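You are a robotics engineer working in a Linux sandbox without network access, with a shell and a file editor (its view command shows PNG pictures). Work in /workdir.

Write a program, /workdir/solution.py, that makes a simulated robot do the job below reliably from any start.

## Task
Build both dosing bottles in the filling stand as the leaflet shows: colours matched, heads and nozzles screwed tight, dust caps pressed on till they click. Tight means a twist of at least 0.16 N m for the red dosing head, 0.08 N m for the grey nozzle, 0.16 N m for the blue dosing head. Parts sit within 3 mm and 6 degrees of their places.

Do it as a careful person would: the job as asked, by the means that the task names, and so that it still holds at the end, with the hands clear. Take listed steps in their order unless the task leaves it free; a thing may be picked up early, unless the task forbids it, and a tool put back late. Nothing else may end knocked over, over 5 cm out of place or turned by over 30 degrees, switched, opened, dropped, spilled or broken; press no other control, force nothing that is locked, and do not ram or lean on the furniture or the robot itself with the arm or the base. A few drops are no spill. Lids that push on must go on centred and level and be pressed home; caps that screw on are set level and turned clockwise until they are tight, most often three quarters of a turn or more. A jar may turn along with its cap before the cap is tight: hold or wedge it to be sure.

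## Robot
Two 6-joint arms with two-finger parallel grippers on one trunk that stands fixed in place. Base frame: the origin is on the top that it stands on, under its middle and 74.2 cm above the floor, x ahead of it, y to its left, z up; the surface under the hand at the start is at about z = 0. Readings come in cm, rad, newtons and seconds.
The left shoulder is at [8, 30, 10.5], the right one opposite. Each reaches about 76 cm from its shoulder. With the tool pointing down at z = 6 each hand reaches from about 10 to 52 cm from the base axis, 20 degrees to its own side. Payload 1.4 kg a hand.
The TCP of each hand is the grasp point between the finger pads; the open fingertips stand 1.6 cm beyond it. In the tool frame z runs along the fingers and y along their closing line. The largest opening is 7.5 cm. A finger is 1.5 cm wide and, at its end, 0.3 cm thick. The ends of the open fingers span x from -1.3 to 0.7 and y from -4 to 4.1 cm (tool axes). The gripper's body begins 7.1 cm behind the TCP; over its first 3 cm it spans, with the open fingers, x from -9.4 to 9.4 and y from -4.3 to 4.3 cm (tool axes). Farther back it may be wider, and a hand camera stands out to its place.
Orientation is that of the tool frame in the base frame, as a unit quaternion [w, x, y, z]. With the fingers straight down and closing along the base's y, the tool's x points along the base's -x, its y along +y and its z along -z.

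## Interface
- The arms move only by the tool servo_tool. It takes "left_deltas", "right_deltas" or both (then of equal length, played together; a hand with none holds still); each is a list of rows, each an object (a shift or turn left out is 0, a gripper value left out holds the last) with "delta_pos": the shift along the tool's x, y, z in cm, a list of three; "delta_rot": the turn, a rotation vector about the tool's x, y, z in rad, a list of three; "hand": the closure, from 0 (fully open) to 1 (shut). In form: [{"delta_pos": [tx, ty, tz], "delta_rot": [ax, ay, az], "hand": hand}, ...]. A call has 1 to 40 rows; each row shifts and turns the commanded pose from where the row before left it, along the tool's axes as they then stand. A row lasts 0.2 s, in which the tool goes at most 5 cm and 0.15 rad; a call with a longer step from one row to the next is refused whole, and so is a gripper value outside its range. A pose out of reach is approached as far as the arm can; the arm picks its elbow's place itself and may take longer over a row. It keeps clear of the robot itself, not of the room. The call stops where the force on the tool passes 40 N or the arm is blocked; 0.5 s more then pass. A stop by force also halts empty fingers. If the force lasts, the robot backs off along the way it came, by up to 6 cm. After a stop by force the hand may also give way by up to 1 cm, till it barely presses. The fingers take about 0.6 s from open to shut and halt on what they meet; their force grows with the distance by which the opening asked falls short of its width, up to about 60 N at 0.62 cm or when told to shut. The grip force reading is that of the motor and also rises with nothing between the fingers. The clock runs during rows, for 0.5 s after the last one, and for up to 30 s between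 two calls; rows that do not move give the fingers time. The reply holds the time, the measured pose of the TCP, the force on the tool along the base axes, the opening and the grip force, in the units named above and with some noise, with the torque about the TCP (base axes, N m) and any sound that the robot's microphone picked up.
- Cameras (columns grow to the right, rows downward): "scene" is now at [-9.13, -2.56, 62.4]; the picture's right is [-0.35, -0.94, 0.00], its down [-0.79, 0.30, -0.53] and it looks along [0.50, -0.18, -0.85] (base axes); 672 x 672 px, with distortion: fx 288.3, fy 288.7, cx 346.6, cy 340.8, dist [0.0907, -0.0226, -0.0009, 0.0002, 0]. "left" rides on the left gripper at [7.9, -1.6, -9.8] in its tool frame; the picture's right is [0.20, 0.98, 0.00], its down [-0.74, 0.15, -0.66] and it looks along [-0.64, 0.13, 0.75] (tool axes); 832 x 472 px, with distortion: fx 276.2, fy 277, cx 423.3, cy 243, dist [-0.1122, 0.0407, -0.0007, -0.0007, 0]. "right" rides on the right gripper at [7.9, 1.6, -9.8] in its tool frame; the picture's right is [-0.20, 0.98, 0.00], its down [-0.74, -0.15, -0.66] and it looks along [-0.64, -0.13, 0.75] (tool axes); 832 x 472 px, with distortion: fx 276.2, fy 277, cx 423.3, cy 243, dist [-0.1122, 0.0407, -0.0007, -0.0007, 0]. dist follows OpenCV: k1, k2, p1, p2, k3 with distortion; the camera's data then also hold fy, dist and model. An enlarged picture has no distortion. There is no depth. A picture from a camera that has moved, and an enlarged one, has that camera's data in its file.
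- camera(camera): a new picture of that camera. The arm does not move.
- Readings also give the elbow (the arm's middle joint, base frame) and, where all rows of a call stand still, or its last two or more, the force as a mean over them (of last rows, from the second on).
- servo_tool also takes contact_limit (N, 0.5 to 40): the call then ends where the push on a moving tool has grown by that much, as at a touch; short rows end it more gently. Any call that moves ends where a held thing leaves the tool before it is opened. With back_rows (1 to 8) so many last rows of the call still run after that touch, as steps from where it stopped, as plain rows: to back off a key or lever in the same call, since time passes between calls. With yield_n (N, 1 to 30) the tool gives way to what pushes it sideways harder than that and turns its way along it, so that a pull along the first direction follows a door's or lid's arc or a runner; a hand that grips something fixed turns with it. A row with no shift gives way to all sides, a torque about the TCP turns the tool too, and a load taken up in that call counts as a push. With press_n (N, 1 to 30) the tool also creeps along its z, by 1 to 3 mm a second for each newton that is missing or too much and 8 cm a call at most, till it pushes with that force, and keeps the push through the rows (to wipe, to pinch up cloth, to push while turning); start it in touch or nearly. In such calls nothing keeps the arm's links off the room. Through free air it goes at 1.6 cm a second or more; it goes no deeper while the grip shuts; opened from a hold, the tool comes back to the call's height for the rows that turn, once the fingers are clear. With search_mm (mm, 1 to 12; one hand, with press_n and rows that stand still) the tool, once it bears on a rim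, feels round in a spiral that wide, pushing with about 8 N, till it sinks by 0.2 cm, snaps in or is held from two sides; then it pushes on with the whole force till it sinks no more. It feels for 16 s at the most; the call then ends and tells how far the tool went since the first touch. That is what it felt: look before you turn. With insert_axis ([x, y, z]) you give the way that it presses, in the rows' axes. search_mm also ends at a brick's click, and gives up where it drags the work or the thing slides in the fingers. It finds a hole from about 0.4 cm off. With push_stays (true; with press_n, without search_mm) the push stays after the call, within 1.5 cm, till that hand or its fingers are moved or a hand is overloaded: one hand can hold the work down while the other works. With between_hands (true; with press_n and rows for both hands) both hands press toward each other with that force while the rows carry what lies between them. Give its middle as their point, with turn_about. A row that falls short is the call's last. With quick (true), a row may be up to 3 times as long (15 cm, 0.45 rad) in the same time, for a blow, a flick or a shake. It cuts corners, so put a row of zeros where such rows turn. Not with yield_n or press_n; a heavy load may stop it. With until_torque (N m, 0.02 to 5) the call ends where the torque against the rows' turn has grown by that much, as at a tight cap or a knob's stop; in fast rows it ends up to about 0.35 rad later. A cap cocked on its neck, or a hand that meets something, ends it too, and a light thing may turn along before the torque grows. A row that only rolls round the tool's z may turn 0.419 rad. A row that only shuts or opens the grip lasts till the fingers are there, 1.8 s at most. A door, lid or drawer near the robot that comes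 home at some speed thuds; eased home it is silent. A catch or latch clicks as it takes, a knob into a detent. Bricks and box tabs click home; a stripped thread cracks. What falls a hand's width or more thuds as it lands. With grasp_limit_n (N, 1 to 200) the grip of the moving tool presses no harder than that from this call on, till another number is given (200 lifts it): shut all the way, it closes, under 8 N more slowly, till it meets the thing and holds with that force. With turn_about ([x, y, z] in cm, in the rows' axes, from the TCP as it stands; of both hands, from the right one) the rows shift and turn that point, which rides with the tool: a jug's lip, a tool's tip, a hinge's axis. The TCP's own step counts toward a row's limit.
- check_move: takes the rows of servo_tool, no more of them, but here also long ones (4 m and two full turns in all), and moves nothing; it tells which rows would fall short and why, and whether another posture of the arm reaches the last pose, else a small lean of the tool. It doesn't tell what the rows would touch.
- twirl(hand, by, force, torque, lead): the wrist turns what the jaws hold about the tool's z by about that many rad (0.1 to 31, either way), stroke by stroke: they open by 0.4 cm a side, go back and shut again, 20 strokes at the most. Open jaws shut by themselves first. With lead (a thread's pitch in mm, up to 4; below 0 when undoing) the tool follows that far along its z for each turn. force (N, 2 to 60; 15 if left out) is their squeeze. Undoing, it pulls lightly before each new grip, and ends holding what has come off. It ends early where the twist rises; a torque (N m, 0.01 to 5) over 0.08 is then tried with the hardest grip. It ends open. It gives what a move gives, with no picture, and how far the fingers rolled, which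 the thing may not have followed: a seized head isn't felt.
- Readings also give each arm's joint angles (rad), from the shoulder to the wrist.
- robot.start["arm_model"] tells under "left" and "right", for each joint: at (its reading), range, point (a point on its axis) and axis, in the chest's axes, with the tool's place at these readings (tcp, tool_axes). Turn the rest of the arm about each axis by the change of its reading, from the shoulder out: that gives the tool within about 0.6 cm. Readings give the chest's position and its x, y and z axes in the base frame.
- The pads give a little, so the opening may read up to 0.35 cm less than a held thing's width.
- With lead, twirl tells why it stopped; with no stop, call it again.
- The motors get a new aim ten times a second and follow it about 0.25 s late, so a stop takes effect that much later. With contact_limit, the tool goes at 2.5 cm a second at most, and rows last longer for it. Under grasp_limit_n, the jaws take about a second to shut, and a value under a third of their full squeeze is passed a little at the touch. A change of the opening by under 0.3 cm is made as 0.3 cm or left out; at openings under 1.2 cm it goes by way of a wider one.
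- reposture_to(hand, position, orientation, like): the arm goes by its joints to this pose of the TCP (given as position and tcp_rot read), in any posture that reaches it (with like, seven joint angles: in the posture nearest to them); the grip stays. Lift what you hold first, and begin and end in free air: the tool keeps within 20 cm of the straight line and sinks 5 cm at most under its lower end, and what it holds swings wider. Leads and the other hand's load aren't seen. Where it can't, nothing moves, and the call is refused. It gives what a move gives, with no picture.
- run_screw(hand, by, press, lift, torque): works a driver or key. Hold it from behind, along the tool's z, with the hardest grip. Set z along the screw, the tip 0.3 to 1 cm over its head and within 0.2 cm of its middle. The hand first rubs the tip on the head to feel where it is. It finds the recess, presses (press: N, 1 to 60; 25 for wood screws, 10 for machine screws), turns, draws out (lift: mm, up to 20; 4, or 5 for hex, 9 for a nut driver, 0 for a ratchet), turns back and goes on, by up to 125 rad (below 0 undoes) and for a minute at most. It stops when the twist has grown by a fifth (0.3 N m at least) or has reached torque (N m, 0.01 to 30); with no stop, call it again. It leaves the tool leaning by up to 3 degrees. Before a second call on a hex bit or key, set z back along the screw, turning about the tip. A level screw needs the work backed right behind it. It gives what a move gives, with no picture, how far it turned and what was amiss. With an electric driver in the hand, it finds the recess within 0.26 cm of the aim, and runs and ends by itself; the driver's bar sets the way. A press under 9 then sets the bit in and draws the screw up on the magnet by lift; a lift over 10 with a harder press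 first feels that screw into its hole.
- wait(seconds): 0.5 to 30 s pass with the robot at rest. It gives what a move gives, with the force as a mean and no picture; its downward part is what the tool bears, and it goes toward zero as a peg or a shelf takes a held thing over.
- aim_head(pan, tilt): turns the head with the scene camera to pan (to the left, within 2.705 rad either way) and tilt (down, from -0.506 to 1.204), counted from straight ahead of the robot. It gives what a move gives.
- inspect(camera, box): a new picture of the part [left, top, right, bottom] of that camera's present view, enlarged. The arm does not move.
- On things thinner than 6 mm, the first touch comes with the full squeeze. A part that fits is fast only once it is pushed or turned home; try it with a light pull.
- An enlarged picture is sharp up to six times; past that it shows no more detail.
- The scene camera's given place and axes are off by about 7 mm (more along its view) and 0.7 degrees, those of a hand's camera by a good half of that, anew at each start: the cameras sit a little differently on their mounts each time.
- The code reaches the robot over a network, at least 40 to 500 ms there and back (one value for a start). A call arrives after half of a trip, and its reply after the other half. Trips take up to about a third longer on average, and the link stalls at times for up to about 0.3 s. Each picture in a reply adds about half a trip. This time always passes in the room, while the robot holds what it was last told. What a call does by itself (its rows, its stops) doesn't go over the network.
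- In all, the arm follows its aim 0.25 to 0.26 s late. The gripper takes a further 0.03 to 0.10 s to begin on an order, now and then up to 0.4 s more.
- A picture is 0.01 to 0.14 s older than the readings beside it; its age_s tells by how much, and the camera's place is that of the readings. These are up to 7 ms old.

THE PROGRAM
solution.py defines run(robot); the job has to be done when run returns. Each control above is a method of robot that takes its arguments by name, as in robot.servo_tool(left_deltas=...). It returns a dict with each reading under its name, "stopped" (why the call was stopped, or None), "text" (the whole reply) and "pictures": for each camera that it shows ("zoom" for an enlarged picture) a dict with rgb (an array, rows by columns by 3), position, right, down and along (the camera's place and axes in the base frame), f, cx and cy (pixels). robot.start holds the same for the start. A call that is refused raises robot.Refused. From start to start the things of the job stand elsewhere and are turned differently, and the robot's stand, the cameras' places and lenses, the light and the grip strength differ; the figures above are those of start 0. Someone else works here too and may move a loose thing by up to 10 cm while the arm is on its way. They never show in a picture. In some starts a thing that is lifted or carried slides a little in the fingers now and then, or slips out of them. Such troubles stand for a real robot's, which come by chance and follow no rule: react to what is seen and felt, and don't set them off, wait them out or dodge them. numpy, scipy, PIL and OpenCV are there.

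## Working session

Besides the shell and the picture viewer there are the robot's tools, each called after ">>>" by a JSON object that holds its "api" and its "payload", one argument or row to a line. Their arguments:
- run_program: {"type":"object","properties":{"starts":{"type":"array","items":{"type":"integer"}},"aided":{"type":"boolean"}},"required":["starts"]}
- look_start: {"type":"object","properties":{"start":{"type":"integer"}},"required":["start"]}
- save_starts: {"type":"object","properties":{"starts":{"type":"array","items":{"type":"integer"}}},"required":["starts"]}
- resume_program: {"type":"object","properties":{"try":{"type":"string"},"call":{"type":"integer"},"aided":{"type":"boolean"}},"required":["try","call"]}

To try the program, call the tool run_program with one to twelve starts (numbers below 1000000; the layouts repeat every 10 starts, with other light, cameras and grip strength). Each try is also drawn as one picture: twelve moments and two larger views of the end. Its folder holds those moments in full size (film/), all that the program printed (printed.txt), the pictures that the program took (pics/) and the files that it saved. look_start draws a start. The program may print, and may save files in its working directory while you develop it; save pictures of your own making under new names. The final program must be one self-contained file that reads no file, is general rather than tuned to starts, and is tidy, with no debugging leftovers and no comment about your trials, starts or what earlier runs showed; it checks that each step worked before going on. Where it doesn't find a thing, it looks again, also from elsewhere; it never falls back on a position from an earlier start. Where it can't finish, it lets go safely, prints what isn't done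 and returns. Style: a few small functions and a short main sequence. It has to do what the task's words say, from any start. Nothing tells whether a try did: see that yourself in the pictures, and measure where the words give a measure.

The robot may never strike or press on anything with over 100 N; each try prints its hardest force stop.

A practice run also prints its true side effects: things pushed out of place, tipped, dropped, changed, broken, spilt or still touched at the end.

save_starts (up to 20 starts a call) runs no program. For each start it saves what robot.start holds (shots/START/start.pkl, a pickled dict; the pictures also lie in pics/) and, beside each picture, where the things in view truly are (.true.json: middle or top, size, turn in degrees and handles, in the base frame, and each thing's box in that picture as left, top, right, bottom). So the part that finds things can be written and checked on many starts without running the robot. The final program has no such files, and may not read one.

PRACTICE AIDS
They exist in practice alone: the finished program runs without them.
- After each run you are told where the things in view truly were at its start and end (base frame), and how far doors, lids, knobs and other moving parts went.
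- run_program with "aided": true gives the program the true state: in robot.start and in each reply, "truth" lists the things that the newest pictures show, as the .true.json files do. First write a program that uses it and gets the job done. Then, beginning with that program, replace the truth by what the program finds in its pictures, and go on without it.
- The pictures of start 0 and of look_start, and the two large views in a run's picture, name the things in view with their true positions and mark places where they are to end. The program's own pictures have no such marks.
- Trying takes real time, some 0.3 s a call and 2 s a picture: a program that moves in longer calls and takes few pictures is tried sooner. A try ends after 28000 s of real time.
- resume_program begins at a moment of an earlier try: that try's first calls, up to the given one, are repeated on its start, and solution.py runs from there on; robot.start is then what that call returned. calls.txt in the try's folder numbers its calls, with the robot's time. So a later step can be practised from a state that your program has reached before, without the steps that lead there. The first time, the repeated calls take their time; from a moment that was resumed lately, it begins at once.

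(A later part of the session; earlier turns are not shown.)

>>> {"api": "run_program", "payload": {
  "starts": [150,151,153,155,160,161],
  "aided": true
}}

```text
start 150: the program ran to its end; ended at 1210 s after 1256 calls; force stops 0; side effects: none; picture: runs/041_start150/film.png
truly, at the start (base frame, cm): filling stand middle [23.2, -17.7, 1.4], turned -76.0 degrees; iron oxide bottle middle [17.3, 16.9, 5.0], turned -91.0 degrees; pin guide middle [10.5, 4.9, 1.5], turned -91.0 degrees; dosing pin middle [17.4, 10.9, 3.0], turned -91.0 degrees; hanger collar middle [10.7, 16.9, 0.8], turned -91.0 degrees; cobalt oxide bottle middle [23.9, -55.3, 5.0], turned -88.0 degrees; pin guide middle [16.9, -43.6, 1.5], turned -88.0 degrees; dosing pin middle [23.9, -49.4, 3.0], turned -88.0 degrees; hanger collar middle [17.3, -55.6, 0.8], turned -88.0 degrees; red dosing head middle [17.1, -1.1, 3.1], turned 89.0 degrees; grey nozzle middle [10.5, -1.1, 1.7], turned 89.0 degrees; red dust cap middle [10.6, 10.9, 2.5], turned 89.0 degrees; blue dosing head middle [23.3, -37.4, 3.1], turned 92.0 degrees; grey nozzle middle [16.7, -37.6, 1.7], turned 92.0 degrees; blue dust cap middle [17.1, -49.6, 2.5], turned 92.0 degrees; towel middle [32.5, 38.2, 1.7], its own corners [[28.6, 30.9, 0.1], [24.9, 40.5, 0.1], [29.6, 52.8, 0.1], [45.9, 35.1, 0.1]], 34% lying open
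truly, at the end (base frame, cm): filling stand middle [23.2, -17.7, 1.4], turned -76.0 degrees; iron oxide bottle middle [21.8, -12.3, 5.4], turned -118.0 degrees; pin guide middle [21.8, -12.3, 10.1], turned -123.0 degrees; dosing pin middle [17.5, 10.8, 3.0], turned -91.0 degrees; hanger collar middle [10.6, 16.9, 0.8], turned -91.0 degrees; cobalt oxide bottle middle [24.5, -23.1, 5.4], turned -9.0 degrees; pin guide middle [24.5, -23.1, 10.1], turned 2.0 degrees; dosing pin middle [23.9, -49.4, 3.0], turned -88.0 degrees; hanger collar middle [17.3, -55.6, 0.8], turned -88.0 degrees; red dosing head middle [17.0, -1.1, 3.1], turned 89.0 degrees; grey nozzle middle [10.4, -1.1, 1.7], turned 89.0 degrees; red dust cap middle [10.6, 10.9, 2.5], turned 89.0 degrees; blue dosing head middle [23.3, -37.4, 3.1], turned 92.0 degrees; grey nozzle middle [16.7, -37.6, 1.7], turned 92.0 degrees; blue dust cap middle [17.1, -49.6, 2.5], turned 92.0 degrees; beige head tray middle [20.4, -46.5, 1.0], turned -88.0 degrees
blue bottle: injected
red bottle: the guide or its place cannot be made out
red bottle: injected
red bottle: the pin is not where it was
red bottle: the pin is not where it was
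red bottle: the pin is not where it was
red bottle: the hand cannot get at the pin
red bottle: the pin is not where it was
Stopped: the pin could not be put on. Not done: red pin, blue pin, red head, blue head, red collar, blue collar, red nozzle, blue nozzle, red cap, blue cap

start 151: the program ran to its end; ended at 1235 s after 932 calls; force stops 0; side effects: none; picture: runs/041_start151/film.png
truly, at the start (base frame, cm): filling stand middle [17.4, 1.5, 1.4], turned -111.0 degrees; iron oxide bottle middle [23.7, 38.0, 5.0], turned -87.0 degrees; pin guide middle [17.8, 25.6, 1.5], turned -87.0 degrees; dosing pin middle [24.3, 32.0, 3.0], turned -87.0 degrees; hanger collar middle [17.1, 37.6, 0.8], turned -87.0 degrees; cobalt oxide bottle middle [22.3, -34.3, 5.0], turned -90.0 degrees; pin guide middle [15.7, -22.2, 1.5], turned -90.0 degrees; dosing pin middle [22.5, -28.3, 3.0], turned -90.0 degrees; red dosing head middle [24.7, 20.0, 3.1], turned 93.0 degrees; grey nozzle middle [18.2, 19.7, 1.7], turned 93.0 degrees; red dust cap middle [17.5, 31.6, 2.5], turned 93.0 degrees; blue dosing head middle [22.4, -16.3, 3.1], turned 90.0 degrees; grey nozzle middle [15.8, -16.2, 1.7], turned 90.0 degrees; blue dust cap middle [15.7, -28.2, 2.5], turned 90.0 degrees; grey head tray middle [21.0, 28.8, 1.0], turned -87.0 degrees; beige head tray middle [19.1, -25.2, 1.0], turned -90.0 degrees
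truly, at the end (base frame, cm): filling stand middle [17.4, 1.5, 1.4], turned -111.0 degrees; iron oxide bottle middle [19.3, 6.8, 5.4], turned -171.0 degrees; pin guide middle [19.3, 6.8, 10.1], turned -148.0 degrees; dosing pin middle [24.2, 32.1, 3.0], turned -87.0 degrees; hanger collar middle [17.0, 37.6, 0.8], turned -87.0 degrees; cobalt oxide bottle middle [15.4, -3.8, 5.4], turned 12.0 degrees; pin guide middle [15.4, -3.9, 10.1], turned -30.0 degrees; dosing pin middle [22.5, -28.3, 3.0], turned -90.0 degrees; hanger collar middle [15.7, -34.2, 0.8], turned -90.0 degrees; red dosing head middle [24.7, 20.0, 3.1], turned 93.0 degrees; grey nozzle middle [18.1, 19.6, 1.7], turned 93.0 degrees; red dust cap middle [17.4, 31.6, 2.5], turned 93.0 degrees; blue dosing head middle [22.4, -16.3, 3.1], turned 90.0 degrees; grey nozzle middle [15.8, -16.2, 1.7], turned 90.0 degrees; blue dust cap middle [15.7, -28.2, 2.5], turned 90.0 degrees; blue lab t-shirt middle [23.5, -77.1, 3.9], its own corners (two of the hem, then the upper outer ends) [[37.1, -81.5, 0.0], [23.5, -78.9, -0.1], [32.1, -69.4, 0.1], [30.5, -85.0, -0.1]], the middle of its top edge [9.5, -76.2, 0.7], 13% lying open
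blue bottle: injected
red bottle: the guide or its place cannot be made out
red bottle: injected
red bottle: the hand cannot get at the pin
red bottle: the pin is not where it was
red bottle: the pin is not where it was
red bottle: the hand cannot get at the pin
red bottle: the hand cannot get at the pin
Stopped: the pin could not be put on. Not done: red pin, blue pin, red head, blue head, red collar, blue collar, red nozzle, blue nozzle, red cap, blue cap

start 153: the program ran to its end; ended at 999 s after 578 calls; force stops 0; side effects: none; picture: runs/041_start153/film.png
truly, at the start (base frame, cm): filling stand middle [21.6, -38.4, 1.4], turned -122.0 degrees; iron oxide bottle middle [21.0, -2.6, 5.0], turned -84.0 degrees; pin guide middle [15.6, -15.2, 1.5], turned -84.0 degrees; dosing pin middle [21.8, -8.6, 3.0], turned -84.0 degrees; hanger collar middle [14.5, -3.3, 0.8], turned -84.0 degrees; cobalt oxide bottle middle [19.0, -75.0, 5.0], turned -103.0 degrees; pin guide middle [15.2, -61.8, 1.5], turned -103.0 degrees; dosing pin middle [20.5, -69.2, 3.0], turned -103.0 degrees; hanger collar middle [12.6, -73.5, 0.8], turned -103.0 degrees; red dosing head middle [22.8, -20.6, 3.1], turned 96.0 degrees; grey nozzle middle [16.2, -21.2, 1.7], turned 96.0 degrees; red dust cap middle [15.0, -9.3, 2.5], turned 96.0 degrees; blue dosing head middle [23.0, -57.4, 3.1], turned 77.0 degrees; grey nozzle middle [16.5, -55.9, 1.7], turned 77.0 degrees; blue dust cap middle [13.9, -67.7, 2.5], turned 77.0 degrees; dosing bottle leaflet middle [44.6, -28.7, 13.3], turned -90.0 degrees
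truly, at the end (base frame, cm): filling stand middle [21.6, -38.4, 1.4], turned -122.0 degrees; iron oxide bottle middle [24.5, -33.6, 5.4], turned -155.0 degrees; pin guide middle [15.6, -15.4, 1.5], turned -83.0 degrees; dosing pin middle [21.8, -8.6, 3.0], turned -84.0 degrees; hanger collar middle [14.5, -3.3, 0.8], turned -84.0 degrees; cobalt oxide bottle middle [18.6, -43.2, 5.4], turned -81.0 degrees; pin guide middle [15.2, -61.8, 1.5], turned -103.0 degrees; dosing pin middle [20.5, -69.2, 3.0], turned -103.0 degrees; hanger collar middle [12.6, -73.5, 0.8], turned -103.0 degrees; red dosing head middle [22.8, -20.6, 3.1], turned 96.0 degrees; grey nozzle middle [16.2, -21.2, 1.7], turned 96.0 degrees; red dust cap middle [15.0, -9.3, 2.5], turned 96.0 degrees; blue dosing head middle [23.0, -57.4, 3.1], turned 77.0 degrees; grey nozzle middle [16.5, -56.0, 1.7], turned 77.0 degrees; blue dust cap middle [13.9, -67.7, 2.5], turned 77.0 degrees; beige head tray middle [17.9, -65.5, 1.0], turned -103.0 degrees
blue bottle: injected
red bottle: the guide or its place cannot be made out
red bottle: the nozzle has been moved
red bottle: the nozzle has been moved
red bottle: the nozzle has been moved
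red bottle: the nozzle has been moved
red bottle: the nozzle has been moved
Stopped: the guide could not be put on. Not done: red guide, blue guide, red pin, blue pin, red head, blue head, red collar, blue collar, red nozzle, blue nozzle, red cap, blue cap

start 155: the program ran to its end; ended at 1406 s after 733 calls; force stops 0; side effects: none; picture: runs/041_start155/film.png
truly, at the start (base frame, cm): filling stand middle [23.9, -30.3, 1.4], turned -94.0 degrees; iron oxide bottle middle [17.3, 8.0, 5.0], turned -87.0 degrees; pin guide middle [11.3, -4.3, 1.5], turned -87.0 degrees; dosing pin middle [17.8, 2.0, 3.0], turned -87.0 degrees; hanger collar middle [10.7, 7.7, 0.8], turned -87.0 degrees; cobalt oxide bottle middle [21.8, -65.8, 5.0], turned -97.0 degrees; pin guide middle [16.6, -53.2, 1.5], turned -97.0 degrees; dosing pin middle [22.7, -59.9, 3.0], turned -97.0 degrees; hanger collar middle [15.3, -65.1, 0.8], turned -97.0 degrees; red dosing head middle [18.2, -10.0, 3.1], turned 93.0 degrees; grey nozzle middle [11.6, -10.3, 1.7], turned 93.0 degrees; red dust cap middle [11.0, 1.7, 2.5], turned 93.0 degrees; blue dosing head middle [23.9, -48.0, 3.1], turned 83.0 degrees; blue dust cap middle [16.0, -59.1, 2.5], turned 83.0 degrees; towel middle [32.5, 28.2, 1.7], its own corners [[28.6, 20.9, 0.1], [24.9, 30.5, 0.1], [29.6, 42.8, 0.1], [45.9, 25.1, 0.1]], 34% lying open; beige head tray middle [19.7, -56.5, 1.0], turned -97.0 degrees
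truly, at the end (base frame, cm): filling stand middle [23.9, -30.3, 1.4], turned -94.0 degrees; iron oxide bottle middle [24.2, -24.7, 5.4], turned -145.0 degrees; pin guide middle [24.1, -24.7, 10.1], turned -147.0 degrees; dosing pin middle [17.8, 1.9, 3.0], turned -88.0 degrees; hanger collar middle [10.6, 7.6, 0.8], turned -87.0 degrees; cobalt oxide bottle middle [23.5, -35.8, 5.4], turned -50.0 degrees; pin guide middle [23.5, -35.8, 10.1], turned -48.0 degrees; dosing pin middle [22.7, -59.9, 3.0], turned -97.0 degrees; hanger collar middle [15.3, -65.1, 0.8], turned -97.0 degrees; red dosing head middle [18.1, -10.0, 3.1], turned 93.0 degrees; grey nozzle middle [11.5, -10.3, 1.7], turned 93.0 degrees; red dust cap middle [10.9, 1.7, 2.5], turned 93.0 degrees; blue dosing head middle [23.9, -48.0, 3.1], turned 83.0 degrees; grey nozzle middle [17.3, -47.2, 1.7], turned 83.0 degrees; blue dust cap middle [16.0, -59.1, 2.5], turned 83.0 degrees; beige head tray middle [19.7, -56.5, 1.0], turned -97.0 degrees
blue bottle: injected
red bottle: the guide or its place cannot be made out
red bottle: injected
red bottle: the pin is not where it was
red bottle: the pin is not where it was
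red bottle: the pin is not where it was
red bottle: the pin is not where it was
red bottle: the pin is not where it was
Stopped: the pin could not be put on. Not done: red pin, blue pin, red head, blue head, red collar, blue collar, red nozzle, blue nozzle, red cap, blue cap

start 160: the program ran to its end; ended at 1264 s after 1308 calls; force stops 0; side effects: none; picture: runs/041_start160/film.png
truly, at the start (base frame, cm): filling stand middle [23.2, -17.7, 1.4], turned -76.0 degrees; iron oxide bottle middle [17.3, 16.9, 5.0], turned -91.0 degrees; pin guide middle [10.5, 4.9, 1.5], turned -91.0 degrees; dosing pin middle [17.4, 10.9, 3.0], turned -91.0 degrees; hanger collar middle [10.7, 16.9, 0.8], turned -91.0 degrees; cobalt oxide bottle middle [23.9, -55.3, 5.0], turned -88.0 degrees; pin guide middle [16.9, -43.6, 1.5], turned -88.0 degrees; dosing pin middle [23.9, -49.4, 3.0], turned -88.0 degrees; hanger collar middle [17.3, -55.6, 0.8], turned -88.0 degrees; red dosing head middle [17.1, -1.1, 3.1], turned 89.0 degrees; grey nozzle middle [10.5, -1.1, 1.7], turned 89.0 degrees; red dust cap middle [10.6, 10.9, 2.5], turned 89.0 degrees; blue dosing head middle [23.3, -37.4, 3.1], turned 92.0 degrees; grey nozzle middle [16.7, -37.6, 1.7], turned 92.0 degrees; blue dust cap middle [17.1, -49.6, 2.5], turned 92.0 degrees; towel middle [32.5, 38.2, 1.7], its own corners [[28.6, 30.9, 0.1], [24.9, 40.5, 0.1], [29.6, 52.8, 0.1], [45.9, 35.1, 0.1]], 34% lying open
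truly, at the end (base frame, cm): filling stand middle [23.2, -17.7, 1.4], turned -76.0 degrees; iron oxide bottle middle [21.8, -12.2, 5.4], turned -118.0 degrees; pin guide middle [21.8, -12.3, 10.1], turned -124.0 degrees; dosing pin middle [17.5, 10.7, 3.0], turned -91.0 degrees; hanger collar middle [10.7, 16.9, 0.8], turned -91.0 degrees; cobalt oxide bottle middle [24.5, -23.1, 5.4], turned -9.0 degrees; pin guide middle [24.5, -23.1, 10.1], turned 2.0 degrees; dosing pin middle [23.9, -49.4, 3.0], turned -88.0 degrees; hanger collar middle [17.3, -55.6, 0.8], turned -88.0 degrees; red dosing head middle [17.1, -1.1, 3.1], turned 89.0 degrees; grey nozzle middle [10.5, -1.1, 1.7], turned 89.0 degrees; red dust cap middle [10.6, 10.9, 2.5], turned 89.0 degrees; blue dosing head middle [23.3, -37.4, 3.1], turned 92.0 degrees; grey nozzle middle [16.7, -37.6, 1.7], turned 92.0 degrees; blue dust cap middle [17.1, -49.6, 2.5], turned 92.0 degrees; beige head tray middle [20.4, -46.5, 1.0], turned -88.0 degrees
blue bottle: injected
red bottle: the guide or its place cannot be made out
red bottle: injected
red bottle: the hand cannot get at the pin
red bottle: the pin is not where it was
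red bottle: the pin is not where it was
red bottle: the pin is not where it was
red bottle: the hand cannot get at the pin
Stopped: the pin could not be put on. Not done: red pin, blue pin, red head, blue head, red collar, blue collar, red nozzle, blue nozzle, red cap, blue cap

start 161: the program ran to its end; ended at 1278 s after 780 calls; force stops 0; side effects: none; picture: runs/041_start161/film.png
truly, at the start (base frame, cm): filling stand middle [17.4, 1.5, 1.4], turned -111.0 degrees; iron oxide bottle middle [23.7, 38.0, 5.0], turned -87.0 degrees; pin guide middle [17.8, 25.6, 1.5], turned -87.0 degrees; dosing pin middle [24.3, 32.0, 3.0], turned -87.0 degrees; hanger collar middle [17.1, 37.6, 0.8], turned -87.0 degrees; cobalt oxide bottle middle [22.3, -34.3, 5.0], turned -90.0 degrees; pin guide middle [15.7, -22.2, 1.5], turned -90.0 degrees; dosing pin middle [22.5, -28.3, 3.0], turned -90.0 degrees; red dosing head middle [24.7, 20.0, 3.1], turned 93.0 degrees; grey nozzle middle [18.2, 19.7, 1.7], turned 93.0 degrees; red dust cap middle [17.5, 31.6, 2.5], turned 93.0 degrees; blue dosing head middle [22.4, -16.3, 3.1], turned 90.0 degrees; grey nozzle middle [15.8, -16.2, 1.7], turned 90.0 degrees; blue dust cap middle [15.7, -28.2, 2.5], turned 90.0 degrees; grey head tray middle [21.0, 28.8, 1.0], turned -87.0 degrees; beige head tray middle [19.1, -25.2, 1.0], turned -90.0 degrees
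truly, at the end (base frame, cm): filling stand middle [17.4, 1.5, 1.4], turned -111.0 degrees; iron oxide bottle middle [19.3, 6.8, 5.4], turned -170.0 degrees; pin guide middle [19.3, 6.8, 10.1], turned -156.0 degrees; dosing pin middle [24.2, 32.0, 3.0], turned -87.0 degrees; hanger collar middle [17.1, 37.6, 0.8], turned -87.0 degrees; cobalt oxide bottle middle [15.3, -3.8, 5.4], turned 4.0 degrees; pin guide middle [15.3, -3.8, 10.1], turned -30.0 degrees; dosing pin middle [22.5, -28.3, 3.0], turned -90.0 degrees; hanger collar middle [15.7, -34.2, 0.8], turned -90.0 degrees; red dosing head middle [24.7, 20.0, 3.1], turned 93.0 degrees; grey nozzle middle [18.1, 19.6, 1.7], turned 93.0 degrees; red dust cap middle [17.4, 31.6, 2.5], turned 93.0 degrees; blue dosing head middle [22.6, -24.8, 3.1], turned 102.0 degrees; grey nozzle middle [15.8, -16.2, 1.7], turned 90.0 degrees; blue dust cap middle [15.7, -28.2, 2.5], turned 90.0 degrees; towel middle [32.5, 58.2, 1.7], its own corners [[28.6, 50.9, 0.1], [24.9, 60.5, 0.1], [29.6, 72.8, 0.1], [45.9, 55.1, 0.1]], 34% lying open
blue bottle: injected
red bottle: the guide or its place cannot be made out
red bottle: injected
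red bottle: the pin is not where it was
red bottle: the pin was not found
red bottle: the pin is not where it was
red bottle: the pin is not where it was
red bottle: the pin is not where it was
Stopped: the pin could not be put on. Not done: red pin, blue pin, red head, blue head, red collar, blue collar, red nozzle, blue nozzle, red cap, blue cap
```

```bash
cd /workdir; wc -l src/*.py; cat src/p5_bench.py
```

```text
    88 src/debug.py
    25 src/fault.py
    35 src/off.py
   115 src/p1_geometry.py
   165 src/p2_shapes.py
   217 src/p3_vision.py
   283 src/p4_arm.py
   207 src/p5_bench.py
   264 src/p6_job.py
    29 src/t1.py
     9 src/t2.py
    30 src/t3.py
  1467 total


# ---------------------------------------------------------------- finding things

# The parts in the leaflet's order. Heights in the stand at which a part's foot enters, comes to rest and
# is home; the height over its foot at which it is gripped, the squeeze, and the opening that results.
Part = namedtuple("Part", "enters rests home grip squeeze width")
PARTS = {
    "bottle": Part(2.8, 0.8, 0.8, 3.4, 55, 3.87),
    "guide": Part(10.0, 9.0, 9.0, 1.95, 30, 1.27),
    "pin": Part(11.2, 8.6, 8.6, 3.3, 25, 1.07),
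    "head": Part(10.3, 9.4, 8.8, 1.0, 45, 3.47),
    "collar": Part(12.7, 10.85, 10.85, 0.65, 25, 3.82),
    "nozzle": Part(14.2, 13.5, 13.0, 0.7, 40, 2.14),
    "cap": Part(12.7, 11.8, 11.7, 1.4, 40, 3.1),
}
TRAY = 0.4
UNSURVEYED = [(np.zeros(3), np.inf, 9.8)]


class Bench:
    """What is known of the stand, the loose parts and the two stacks; each is built by the arm nearest to it."""

    def __init__(self, stand, arms):
        self.stand = Thing(Stand(), stand)
        self.loose, self.trays, self.calibrated = {}, {}, []
        self.built = {colour: [] for colour in Stand.POCKETS}
        self.workers = {colour: min(arms, key=lambda arm: arm.polar(self.pocket(colour)[:3, 3])[0])
                        for colour in Stand.POCKETS}

    def missing(self, arm):
        """The colours that an arm is to build and whose kits have not been found yet."""
        return [colour for colour, worker in self.workers.items() if worker is arm and colour not in self.trays]

    def pocket(self, colour):
        return self.stand.pose @ shift(Stand.POCKETS[colour] * X)

    def stack(self, colour):
        shape = lathe(colour, *[(kind, PARTS[kind].home) for kind in self.built[colour]] or [("nothing", 0)])
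        return Thing(shape, self.pocket(colour), (0.07, 0.07, 0.02, 0.008, 0.008, 0))

    def around(self, colour):
        return [self.stand] + [self.stack(other) for other in self.built if other != colour]

    def obstacles(self, but=(), stray=0):
        """All but the given things, with the loose ones widened by how far they may have been moved."""
        found = [(apply(self.stand.pose, x * X), 5, Stand.TOP) for x in (-6.5, 0, 6.5)]
        for colour in self.built:
            if colour not in but:
                found.append((self.stack(colour).place, 2, self.stack(colour).shape.height))
        return found + [(thing.place, thing.shape.radius + stray, thing.place[2] + thing.shape.height)
                        for key, thing in self.loose.items() if key not in but]


def outward(arm, radius, angle, height, lean):
    """A pose over the table, in polar coordinates round the arm's foot."""
    return arm.base @ turn(angle * Z) @ shift([radius, 0, height]) @ pointing(lean)


def park(arm, obstacles):
    """Takes an arm out to its side, with the elbow clear of the other arm's way."""
    arm.travel(arm.over(outward(arm, 30, 1.3 * np.sign(arm.foot[1, 3]), 15, 0.15), obstacles), obstacles)


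def view(arm, point, distance, lean, roll, obstacles):
    """A picture taken with the fingers aimed at a point; None if the arm cannot get there."""
    goal = arm.over(arm.facing(point, roll) @ pointing(lean) @ shift(-distance * Z), obstacles)
    with suppress(Trouble):
        if arm.allows([shift(1.5 * Z) @ goal, goal]):
            arm.travel(shift(1.5 * Z) @ goal, obstacles, OPEN)
            arm.move(goal, learn=True)
            return arm.picture()
    return None


def sweep(arm, stops, height, lean):
    """Pictures of all the table before an arm, each with the joint angles at which it was taken."""
    views = []
    for angle in np.linspace(1.3, -1.3, stops) * np.sign(arm.foot[1, 3]):
        arm.travel(outward(arm, 15, angle, height, lean), UNSURVEYED, OPEN)
        views.append((arm.picture(), arm.q))
    return views


def stand_candidates(picture, camera, centre, reach):
    return search(picture, camera, Stand(), centre * [1, 1, 0], reach, ANY_YAW, 0.45)


def find_stand(arm, views):
    """The stand's pose as the arm's readings have it, seen first in a sweep and then from right above; or None."""
    found = [hit for picture, q in views
             for hit in stand_candidates(picture, arm.camera(q=q), arm.hand(q)[:3, 3], 32)]
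    for _, pose in sorted(found, key=lambda hit: -hit[0])[:3]:
        for roll in (0, 0.9, -0.9):
            picture = view(arm, pose[:3, 3], 16, 0.1, roll, UNSURVEYED)
            for score, closer in stand_candidates(picture, arm.camera(), pose[:3, 3], 6) if picture else ():
                if score > 0.35:
                    return closer
    return None


def follow_stand(bench, arm):
    """Looks whether the stand is still in its place, and finds it anew if it is not."""
    for roll in (0, 0.9, -0.9):
        picture = view(arm, bench.stand.place, 20, 0.35, roll, bench.obstacles(stray=10))
        if not picture:
            continue
        if arm.fit([bench.stand, *map(bench.stack, bench.built)], picture).matches[0] > 0.45:
            return
        for _, pose in stand_candidates(picture, arm.camera(), bench.stand.place, 12):
            fit = arm.fit([Thing(Stand(), pose, (0.4, 0.4, 0, 0, 0, 0.06))], picture)
            if fit.matches[0] > 0.45:
                bench.stand.pose = fit.pose(0, fit.state)
                return


def calibrate(bench, arm, seen):
    """Learns an arm's errors from many views of the stand, which it has just seen at this pose."""
    arm.error[FOOT] = untwist(inv(arm.foot) @ bench.stand.pose @ inv(seen) @ arm.foot)
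    arm.look_at([bench.stand], arm.picture())
    good = 0
    for aside, distance, lean, roll in ((0, 15, 0.15, 0), (-5, 13, 0, 0.9), (0, 13, 0, 1.6), (0, 15, 0.3, 1.2),
                                        (0, 19, 0.45, 0), (0, 15, 0.3, -1.2), (0, 13, 0, -1.6), (5, 13, 0, -0.9),
                                        (13, 17, 0.1, 0), (-13, 17, 0.1, 0), (0, 13, -0.15, 0)):
        point = apply(arm.facing(bench.stand.place, roll), aside * Y)
        picture = view(arm, point, distance, lean, roll, UNSURVEYED)
        good += bool(picture and arm.look_at([bench.stand], picture))
    if good < 5:
        raise Trouble(f"the {arm.side} arm could not be calibrated")
    bench.calibrated.append(arm)


def loose_shape(colour, kind):
    return lathe(colour, ("holder", 0), ("pin", 0)) if kind == "pin" else lathe(colour, (kind, 0))


def likeliest(shape, views, centre, reach, taken, least=0.265):
    """The place near a centre, off the places taken, at which the views agree best on a shape; or None."""
    found = [(score, pose[:3, 3]) for picture, camera in views
             for score, pose in search(picture, camera, shape, centre * [1, 1, 0] + TRAY * Z, reach)
             if all(norm((pose[:3, 3] - place)[:2]) > radius + 0.5 for place, radius, _ in taken)]
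    if not found:
        return None
    scores, places = map(np.array, zip(*found))
    support = (norm(places[:, None] - places, axis=2) < 1.2) * scores ** 2
    best = support[support.sum(1).argmax()]
    return best @ places / best.sum() if best.sum() > least ** 2 else None


def survey(bench, arm, colour, centre):
    """Looks round a place, from several sides, for all loose parts of one colour's kit."""
    kinds = [kind for kind in ("bottle", "head", "cap", "guide", "collar", "nozzle", "pin")
             if kind not in bench.built[colour]]
    obstacles = bench.obstacles(stray=10) + ([] if bench.built[colour] else UNSURVEYED)
    views = []
    for out, aside, roll in ((0, 0, 0), (0, 0, 1.2), (0, 0, -1.2), (0, 0, 0), (-6, 7, 0), (-6, -7, 0),
                             (5, -9, 0.6), (5, 9, -0.6)):
        picture = view(arm, apply(arm.facing(centre), np.array([out, aside, 0])), 13, 0.1, roll, obstacles)
        if not picture:
            continue
        views.append((picture, arm.camera()))
        for kind in kinds:
            bench.loose.pop((colour, kind), None)
        for kind in kinds:
            shape = loose_shape(colour, kind)
            place = likeliest(shape, views, centre, 15 + 2 * len(views), bench.obstacles())
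            if place is not None:
                bench.loose[colour, kind] = Thing(shape, shift(place))
        places = [bench.loose[colour, kind].place for kind in kinds if (colour, kind) in bench.loose]
        if not bench.built[colour]:
            centre = bench.trays[colour] = np.mean(places or [centre], axis=0)
        if len(views) >= 3 and len(places) == len(kinds):
            return


def find_kits(bench, arm, views):
    """Spots an arm's kits in a sweep by their coloured parts, and surveys them."""
    views = [(picture, arm.camera(q=q)) for picture, q in views]
    for colour in bench.missing(arm):
        for kind in ("head", "cap"):
            place = likeliest(lathe(colour, (kind, 0)), views, bench.stand.place, 45, bench.obstacles())
            if place is not None:
                survey(bench, arm, colour, place)
                break


def set_up(arms):
    """Finds the stand, calibrates the arms that are needed, and finds the parts."""
    bench = None
    for arm in arms:
        arm.move(shift(2 * Z) @ arm.hand())
        park(arm, UNSURVEYED)
    for manner, arm in product([(7, 17, 0.12), (10, 14, 0.3)], arms):
        if bench and not bench.missing(arm):
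            continue
        views = sweep(arm, *manner)
        seen = None if bench and arm in bench.calibrated else find_stand(arm, views)
        if seen is not None:
            bench = bench or Bench(seen, arms)
            if bench.missing(arm):
                calibrate(bench, arm, seen)
        if bench and arm in bench.calibrated:
            find_kits(bench, arm, views)
        park(arm, UNSURVEYED)
    if not bench or any(map(bench.missing, arms)):
        raise Trouble("the stand or the parts were not found")
    return bench
```

```bash
cd /workdir; cat src/p6_job.py; cat src/fault.py; cat src/debug.py; cat src/mk.sh
```

```text
# ---------------------------------------------------------------- handling the parts

LEANS = 0.18, 0, 0.32, 0.45, 0.55, -0.12
ROLLS = np.arange(-1.5, 1.6, 0.125)
MARGINS = 1.0, 0.6, 0.3, 0.05
FIRM, SLIPPED = (0.06, 0.02, 0.08, 0.005, 0.009, 0), (0.3, 0.03, 0.5, 0.01, 0.15, 0)
NUDGES = [(0, 0), (0, 0), (0.12, 0), (-0.12, 0), (0, 0.1), (0, -0.1), (0.24, 0), (-0.24, 0)]
TORQUES = {"head": 0.16, "nozzle": 0.08}


def clearance(kind):
    """The opening with which the fingers pass a part."""
    return min(PARTS[kind].width + 2.4, OPEN)


def holds(arm, kind):
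    return abs(arm.opening - PARTS[kind].width) < 0.3


def gripping(arm, point, lean, roll):
    """The hand's pose with its pads at a point."""
    return arm.facing(point, roll) @ pointing(lean) @ shift(-PAD)


def choose_grip(bench, arm, colour, kind, rolls):
    """The lean and roll with which the hand gets at a loose part."""
    point = bench.loose[colour, kind].place + PARTS[kind].grip * Z
    others = bench.obstacles(but=[(colour, kind)])
    for margin, lean, roll in product(MARGINS, LEANS, rolls):
        grasp = gripping(arm, point, lean, roll)
        if arm.tips(grasp) == 0 and arm.lack(grasp, others, margin, [clearance(kind)]) <= 0:
            if arm.allows([shift(8 * Z) @ grasp, grasp], margin):
                return lean, roll
    raise Trouble(f"the hand cannot get at the {kind}")


def sight(bench, arm, colour, kind, wide, reach):
    """Measures where a loose part is; it has to be within reach of where it was last seen."""
    thing = bench.loose[colour, kind]
    for score, pose in search(wide, arm.camera(), thing.shape, thing.place, reach, step=0.1)[:1]:
        seen = Thing(thing.shape, shift(pose[:3, 3]), (0.2, 0.2, 0.02, 0.005, 0.005, 0))
        zoom = arm.zoom(wide, girth(seen.pose, seen.shape.radius, 0, seen.shape.height))
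        if score > 0.15 and arm.look_at([seen], wide, zoom):
            bench.loose[colour, kind] = seen
            return
    raise Trouble(f"the {kind} is not where it was")


def check_neighbours(bench, arm, colour, place, wide):
    """Makes sure that no part has been moved near a place since the kit was last surveyed."""
    for kind in PARTS:
        if (colour, kind) in bench.loose:
            shape = bench.loose[colour, kind].shape
            if likeliest(shape, [(wide, arm.camera())], place, 7, bench.obstacles(), least=0.34) is not None:
                raise Trouble(f"the {kind} has been moved")


def pick(bench, arm, colour, kind, rolls):
    """Takes a loose part, looking at it from above and once more between the fingers."""
    if (colour, kind) not in bench.loose:
        raise Trouble(f"the {kind} was not found")
    part = PARTS[kind]
    lean, roll = choose_grip(bench, arm, colour, kind, rolls)

    def grasp(above=0):
        return gripping(arm, bench.loose[colour, kind].place + (part.grip + above) * Z, lean, roll)

    arm.travel(arm.over(grasp(), bench.obstacles(stray=3), 1.7), bench.obstacles(stray=10), clearance(kind))
    wide = arm.picture()
    sight(bench, arm, colour, kind, wide, 1.5)
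    check_neighbours(bench, arm, colour, bench.loose[colour, kind].place, wide)
    arm.move(grasp(max(arm.hand()[2, 3] - grasp()[2, 3] - 1, 2)), 0.6)
    arm.move(grasp(0.5), 0.6, learn=True)
    sight(bench, arm, colour, kind, arm.picture(), 1.0)
    arm.move(grasp(), 0.25)
    if arm.hand()[2, 3] > grasp(0.5)[2, 3]:
        raise Trouble(f"the fingers do not get down beside the {kind}")
    arm.settle(apply(grasp(), PAD), within=0.07)
    arm.grip(part.squeeze)
    if not holds(arm, kind):
        raise Trouble(f"the {kind} was missed")
    arm.taken_from = arm.facing(bench.loose.pop((colour, kind)).place, roll)
    if kind == "pin":
        bench.loose[colour, "holder"] = Thing(lathe(colour, ("holder", 0)), arm.taken_from)
    pose = inv(arm.hand()) @ arm.taken_from
    pose[1, 3] = 0
    arm.held, arm.heard = Thing(lathe(colour, (kind, 0)), pose, held=True, pivot=part.grip), ""
    arm.move(shift(2.5 * Z) @ arm.hand(), 0.5)


def look_at_stack(bench, arm, colour, kind):
    """Measures how the part lies in the hand and where the stack is; gives the stack's pose."""
    if not holds(arm, kind):
        raise Trouble(f"the {kind} has slipped out")
    stack, wide, held = bench.stack(colour), arm.picture(), arm.held
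    region = girth(arm.hand() @ held.pose, held.shape.radius, 0, held.shape.height)
    zoom = arm.zoom(wide, np.vstack([region, girth(stack.pose, 2, PARTS[kind].enters - 1.5)]))
    fits = []
    for held.spread in (FIRM, SLIPPED):
        fits.append(arm.fit([held, stack, *bench.around(colour)], wide, zoom))
    fit = fits[bool(fits[1].matches[0] > fits[0].matches[0] + 0.06)]
    if fit.matches[0] < 0.3 or fit.matches[1 if bench.built[colour] else 2] < 0.3:
        raise Trouble(f"the {kind} or its place cannot be made out")
    fit.accept()
    return stack.pose


def insert(bench, arm, colour, kind, rolls):
    """Carries the held part over its stack and lowers it till it rests; where it catches, tries beside."""
    part, axis = PARTS[kind], bench.pocket(colour)

    def holding(height, roll):
        return arm.facing(apply(axis, height * Z), roll) @ inv(arm.held.pose)

    top = max(bench.stack(colour).shape.height, Stand.TOP) + 1.3
    for margin, roll in product(MARGINS, sorted(rolls, key=lambda roll: arm.tips(holding(part.enters, roll)))):
        if (arm.lack(holding(part.rests, roll), bench.obstacles(but=[colour])[3:], margin) <= 0
                and arm.allows([holding(top, roll), holding(part.rests, roll)], margin)):
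            break
    else:
        raise Trouble(f"the hand cannot bring the {kind} to its place")
    arm.travel(holding(top, roll), bench.obstacles(stray=10))
    for out, aside in NUDGES:
        arm.get_in_step(anyway=True)
        axis = look_at_stack(bench, arm, colour, kind)
        arm.glide(line(arm.hand(), holding(top - 0.7, roll), 0.4)
                  + line(holding(top - 0.7, roll), holding(part.enters + 0.4, roll), 0.4), learn=True)
        axis = look_at_stack(bench, arm, colour, kind)
        axis = shift(arm.facing(axis[:3, 3], roll)[:3, :2] @ [out, aside]) @ axis
        foot = arm.held.place
        arm.settle(apply(axis, part.enters * Z) - 0.33 * arm.dip_way(foot)[0], foot, height=0.15)
        arm.dip(foot, apply(arm.hand(), foot)[2] - part.enters + 0.55)
        if apply(arm.hand(), foot)[2] < part.enters - 0.25:
            arm.move(holding(part.rests - 0.25, roll), 0.3)
            if apply(arm.hand(), foot)[2] < part.rests + 0.3:
                return
        arm.move(holding(top, roll), 0.5)
    raise Trouble(f"the {kind} does not go into its place")


def screw(bench, arm, colour, kind):
    """Turns a part clockwise, stroke by stroke, till the twist is well over the torque asked for.

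    The bottle turns along in its pocket unless it is pressed down, so the press grows with the twist.
    """
    part, axis = PARTS[kind], bench.stack(colour).pose
    height, idle, press, tight = part.rests + part.grip, [0.05, 0.05], 9, 0

    def turning(height, rolls):
        return [gripping(arm, apply(axis, height * Z), lean, roll) for roll in rolls]

    for span, lean in product((1.5, 1.0, 0.6), (0, 0.1, 0.2)):
        poses = turning(height + 0.3, np.linspace(span, -span, 5))
        if max(map(arm.tips, poses)) == 0 and arm.allows(poses):
            break
    arm.move(turning(height, [arm.roll()])[0], 0.6)
    for _ in range(int(15 / span)):
        arm.get_in_step(anyway=True)
        arm.glide(turning(height, [*np.arange(arm.roll(), span, 0.125), span]))
        arm.settle(apply(axis, height * Z), within=0.07, height=0.15)
        arm.grip(part.squeeze)
        if not holds(arm, kind):
            raise Trouble(f"the {kind} is not where it was put")
        for rolls in np.array_split(np.arange(span, -span, -0.1) - 0.1, round(span * 2.5)):
            arm.glide(turning(apply(arm.hand(), PAD)[2], rolls), press=press)
            twist_gain = arm.moment[2] - np.median(idle)
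            if twist_gain < 0.07:
                idle.append(arm.moment[2])
            elif twist_gain < TORQUES[kind] + 0.07:
                press = min(press + 4, 21)
            else:
                tight += 1
            if tight == 2:
                return arm.release()
        arm.release()
        height = max(height - 0.15 * span * (part.rests - part.home), part.home + part.grip)
    raise Trouble(f"the {kind} does not get tight")


def press_on(arm):
    """Presses the held cap down, harder and harder till it clicks, and lets go."""
    with suppress(Trouble):
        for force in range(8, 33, 3):
            arm.glide([arm.hand()] * 2, press=force)
            if "snap" in arm.heard or "click" in arm.heard:
                return arm.release()
    arm.release()
    raise Trouble("the cap does not click")


def is_seated(bench, arm, colour, kind, roll):
    """Raises and rolls the hand, and checks in a picture that a part sits where it belongs."""
    stack, shape = bench.stack(colour), lathe(colour, (kind, 0))
    seat = stack.pose @ shift(PARTS[kind].home * Z)
    top = max(seat[2, 3] + shape.height, stack.shape.height)
    arm.move(arm.over(arm.hand() @ turn(roll * Z), [(stack.place, 2, top)], 0.6), 0.6)
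    wide = arm.picture()
    zoom = arm.zoom(wide, girth(seat, 2, -1, shape.height))
    fit = arm.fit([Thing(shape, seat, (0.08, 0.08, 0.3, 0.03, 0.03, 0)), stack, *bench.around(colour)], wide, zoom)
    change = fit.change(0)
    return fit.matches[0] > 0.3 and abs(change[:3]).max() < 0.4 and norm(change[3:]) < 0.12


def free_hand(bench, arm):
    """Puts a part that is still held back where it came from, and raises the open hand."""
    if arm.held and arm.opening > 0.2:
        back = arm.taken_from @ inv(arm.held.pose)
        arm.travel(shift(2 * Z) @ back, bench.obstacles())
        arm.settle(apply(arm.taken_from, 2 * Z), arm.held.place)
        arm.move(back, 0.3)
    arm.release()
    arm.move(arm.over(arm.hand(), bench.obstacles(stray=10)), 0.6)


def put_on(bench, arm, colour, kind):
    """Brings a part to its place; after a mishap it looks round again and tries with the hand turned otherwise."""
    for liking in (0, 0, 0, 0.8, -0.8, 1.5):
        rolls = sorted(ROLLS, key=lambda roll: abs(roll - liking))
        try:
            pick(bench, arm, colour, kind, rolls)
            return insert(bench, arm, colour, kind, rolls)
        except Trouble as trouble:
            print(f"{colour} bottle: {trouble}")
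            free_hand(bench, arm)
            follow_stand(bench, arm)
            survey(bench, arm, colour, bench.trays[colour])
    raise Trouble(f"the {kind} could not be put on")


def fasten(bench, arm, colour, kind):
    """Makes the part that has just been put on fast, in the way of its kind, and checks how it sits."""
    if kind == "cap":
        press_on(arm)
    for roll in (0, 0.5, -1):
        with suppress(Trouble):
            arm.release()
            if kind in TORQUES:
                screw(bench, arm, colour, kind)
            if is_seated(bench, arm, colour, kind, roll):
                return
    raise Trouble(f"the {kind} does not sit as it should")


def run(robot):
    arms = [Arm(robot, side) for side in ("right", "left")]
    bench, steps = None, list(product(PARTS, Stand.POCKETS))
    try:
        bench = set_up(arms)
        while steps:
            kind, colour = steps[0]
            put_on(bench, bench.workers[colour], colour, kind)
            fasten(bench, bench.workers[colour], colour, kind)
            bench.built[colour].append(kind)
            steps.pop(0)
            if len(bench.calibrated) > 1:
                park(bench.workers[colour], bench.obstacles(stray=10))
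    except (Trouble, robot.Refused) as trouble:
        print(f"Stopped: {trouble}. Not done:", ", ".join(f"{colour} {kind}" for kind, colour in steps))
    for arm in bench.calibrated if bench else ():
        with suppress(Trouble, robot.Refused):
            free_hand(bench, arm)
            park(arm, bench.obstacles(stray=10))

# ============ fault injection ============
DONE = set()
def once(*key):
    if key in DONE: return False
    DONE.add(key); say('!! INJECT', *key); return True
_fs = find_stand
def find_stand(arm, views): return None if once('no stand') else _fs(arm, views)
_po = put_on
def put_on(bench, arm, colour, kind):
    if (colour, kind) in (('red', 'guide'), ('red', 'nozzle')) and once('stand moved', kind):
        say('true stand', untwist(bench.stand.pose)); bench.stand.pose = bench.stand.pose @ twist(np.array([3, -2.5, 0, 0, 0, 0.2]) * (1 if kind == 'guide' else -0.6))
    if (colour, kind) == ('blue', 'collar') and once('neighbour'): bench.loose[colour, 'cap'].pose = shift([8, 0, 0]) @ bench.loose[colour, 'cap'].pose
    _po(bench, arm, colour, kind)
_las = look_at_stack
def look_at_stack(bench, arm, colour, kind):
    r = _las(bench, arm, colour, kind)
    if (colour, kind) in (('blue', 'bottle'), ('red', 'pin'), ('blue', 'pin'), ('blue', 'head'), ('red', 'collar'), ('red', 'cap')) and once('put back', colour, kind): raise Trouble('injected')
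    return r
_is = is_seated
def is_seated(bench, arm, colour, kind, roll):
    r = _is(bench, arm, colour, kind, roll)
    if (colour, kind) in (('red', 'head'), ('blue', 'nozzle')) and once('unseated', kind): return False
    if (colour, kind) in (('blue', 'guide'), ('blue', 'cap')) and roll > -1: return False
    return r


# ================= development only =================
import pickle, time, os
np.set_printoptions(precision=3, suppress=True, linewidth=220)
LOG = []; TXT = open('log.txt', 'w', buffering=1)
class Spy:
    def __init__(s, robot): s.r = robot; s.n = 0; s.start = robot.start; s.Refused = robot.Refused; s.truth = {}; s.t = 0; s.last = None; s.note(robot.start)
    def note(s, r):
        s.t = r.get('t', s.t)
        if 'truth' in r: s.last = r['truth']
        for k in r:
            if not (k.startswith(('left_', 'right_', 'chest', 'head', 'truth', 'pictures', 'arm_model')) or k in ('t', 'text', 'stopped', 'taken', 'every row is in reach') or 'of its own' in k or 'allow a turn' in k or 'fall short' in k): print('   !! call', s.n, k, str(r[k])[:200], file=TXT)
        if r.get('stopped'): print('   !! call', s.n, 'stopped', r['stopped'], file=TXT)
    def __getattr__(s, name):
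        f = getattr(s.r, name)
        def call(**kw):
            s.n += 1; r = f(**kw); s.note(r)
            for c, p in r.get('pictures', {}).items(): p['file'] = '%03d_%s' % (s.n, c)
            return r
        return call
def say(*a): print('%4d %6.1f' % (SPY.n, SPY.t), *a, file=TXT)
_pinit = Picture.__init__
def pinit(s, data): _pinit(s, data); s.data = data
Picture.__init__ = pinit
def describe(sh): return ('stand',) if isinstance(sh, Stand) else ('fingers', sh.half * 2) if isinstance(sh, Fingers) else ('lathe', sh.colour, sh.pieces)
def short(sh): d = describe(sh); return d[0] if d[0] != 'lathe' else d[2][-1][0] + ('*' if len(d[2]) > 1 else '')
def armstate(a): return {k: (v.copy() if hasattr(v, 'copy') else v) for k, v in vars(a).items() if k not in ('robot', 'held')}
_finit = Fit.__init__
def finit(s, arm, things, *pics):
    rec = dict(n=SPY.n, arm=armstate(arm), things=[(describe(t.shape), t.pose.copy(), t.spread, t.held, t.pivot) for t in things], pics=[p.data['file'] for p in pics], truth=SPY.last)
    _finit(s, arm, things, *pics); rec.update(state=s.state, matches=s.matches, accepted=False); s.rec = rec; LOG.append(rec)
    d = s.state[len(arm.error):].reshape(-1, 6)
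    say('fit', ' | '.join('%s %.2f' % (short(t.shape), m) + (' %s %s' % (x[:3].round(2), np.degrees(x[3:5]).round(1)) if np.any(t.spread) else '') for t, m, x in zip(things, s.matches, d)), 'cam', untwist(inv(arm.camera()) @ arm.camera(s.state)).round(3))
Fit.__init__ = finit
_accept = Fit.accept
def accept(s): s.rec['accepted'] = True; _accept(s)
Fit.accept = accept
_picture = Arm.picture
def picture(s): p = _picture(s); LOG.append(dict(n=SPY.n, arm=armstate(s), pics=[p.data['file']], truth=SPY.last)); return p
Arm.picture = picture
def truth_near(point, within, frame=None):
    if not SPY.last or frame is None: return ''
    st = [t for t in SPY.last if t['name'] == 'filling stand']
    if st: SPY.stand = shift([*st[0]['centre'][:2], 0]) @ turn(np.radians(st[0]['yaw']) * Z)
    if not hasattr(SPY, 'stand'): return ''
    to = frame @ inv(SPY.stand); out = []
    for t in SPY.last:
        c = apply(to, np.array(t['centre'], float))
        if norm((c - point)[:2]) < within and 'stand' not in t['name']: out.append('%s d%s z%s t%s y%s' % (t['name'].split()[-1], (c - point)[:2].round(2), t['foot_top_z'][0], t['tilt'], t['yaw']))
    return '; '.join(out)
def traced(owner, name, after=None):
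    f = owner[name] if isinstance(owner, dict) else getattr(owner, name)
    def g(*a, **k):
        words = [x for x in a if isinstance(x, str)]
        if not after: say('>>', name, *words)
        try: r = f(*a, **k)
        except Trouble as e: say('!! TROUBLE in', name, e); raise
        if after: say('  ', name, after(r, *a, **k))
        return r
    if isinstance(owner, dict): owner[name] = g
    else: setattr(owner, name, g)
def state(a): return 'tcp %s F %s Mz %.2f open %.2f' % (a.hand()[:3, 3].round(2), np.array(a.force), a.moment[2], a.opening)
G = globals(); BENCH = []
if 'Bench' in G:
    _binit = Bench.__init__
    def binit(s, *a): _binit(s, *a); BENCH.append(s)
    Bench.__init__ = binit
    def near(p, within=2): return truth_near(p, within, BENCH[0].stand.pose) if BENCH else ''
    for n in ('sweep', 'calibrate', 'pick', 'insert', 'screw', 'press_on', 'put_on', 'fasten', 'free_hand', 'park'): traced(G, n)
    traced(G, 'find_stand', lambda r, *a: None if r is None else untwist(r))
    traced(G, 'survey', lambda r, b, a, c, *x: ' '.join('%s %s' % (k[1], t.place[:2].round(1)) for k, t in b.loose.items() if k[0] == c))
    traced(G, 'follow_stand', lambda r, b, a: untwist(b.stand.pose))
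    traced(G, 'choose_grip', lambda r, *a: np.array(r))
    traced(G, 'sight', lambda r, b, a, c, k, *x: '%s %s %s | %s' % (r, b.loose[c, k].place.round(2), state(a), near(b.loose[c, k].place)))
    traced(G, 'look_at_stack', lambda r, b, a, c, k: 'held %s foot-axis %s | %s' % (untwist(a.held.pose @ DOWN).round(3), (apply(a.hand(), a.held.place) - r[:3, 3]).round(2), near(r[:3, 3], 2.5)))
    traced(G, 'is_seated', lambda r, b, a, c, k, *x: '%s | %s' % (r, near(b.pocket(c)[:3, 3], 2.5)))
    traced(Arm, 'settle', lambda r, a, goal, point=PAD, **k: 'miss %s' % (apply(a.hand(), point) - goal).round(2))
    traced(Arm, 'dip', lambda r, a, point, d: 'foot %s %s' % (apply(a.hand(), point).round(2), state(a)))
    traced(Arm, 'grip', lambda r, a, f: state(a))
    traced(Arm, 'glide', lambda r, a, poses, *x, **k: '%s miss %s %s%s' % (k.get('press', ''), (a.hand() - poses[-1])[:3, 3].round(2), state(a), ' foot %.2f' % apply(a.hand(), a.held.place)[2] if a.held else ''))
_run = run
def run(robot):
    global SPY
    SPY = Spy(robot); t0 = time.process_time()
    try: _run(SPY)
    except Trouble as e: say('!! GAVE UP', e); print('gave up', e)
    finally: pickle.dump(LOG, open('log.pkl', 'wb')); say('cpu %.0f' % (time.process_time() - t0))
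#!/bin/sh
# mk.sh task.py [extra...]  -> solution.py
cd /workdir/src; cat p1_geometry.py p2_shapes.py p3_vision.py p4_arm.py "$@" > ../solution.py; python3 -m py_compile ../solution.py
```

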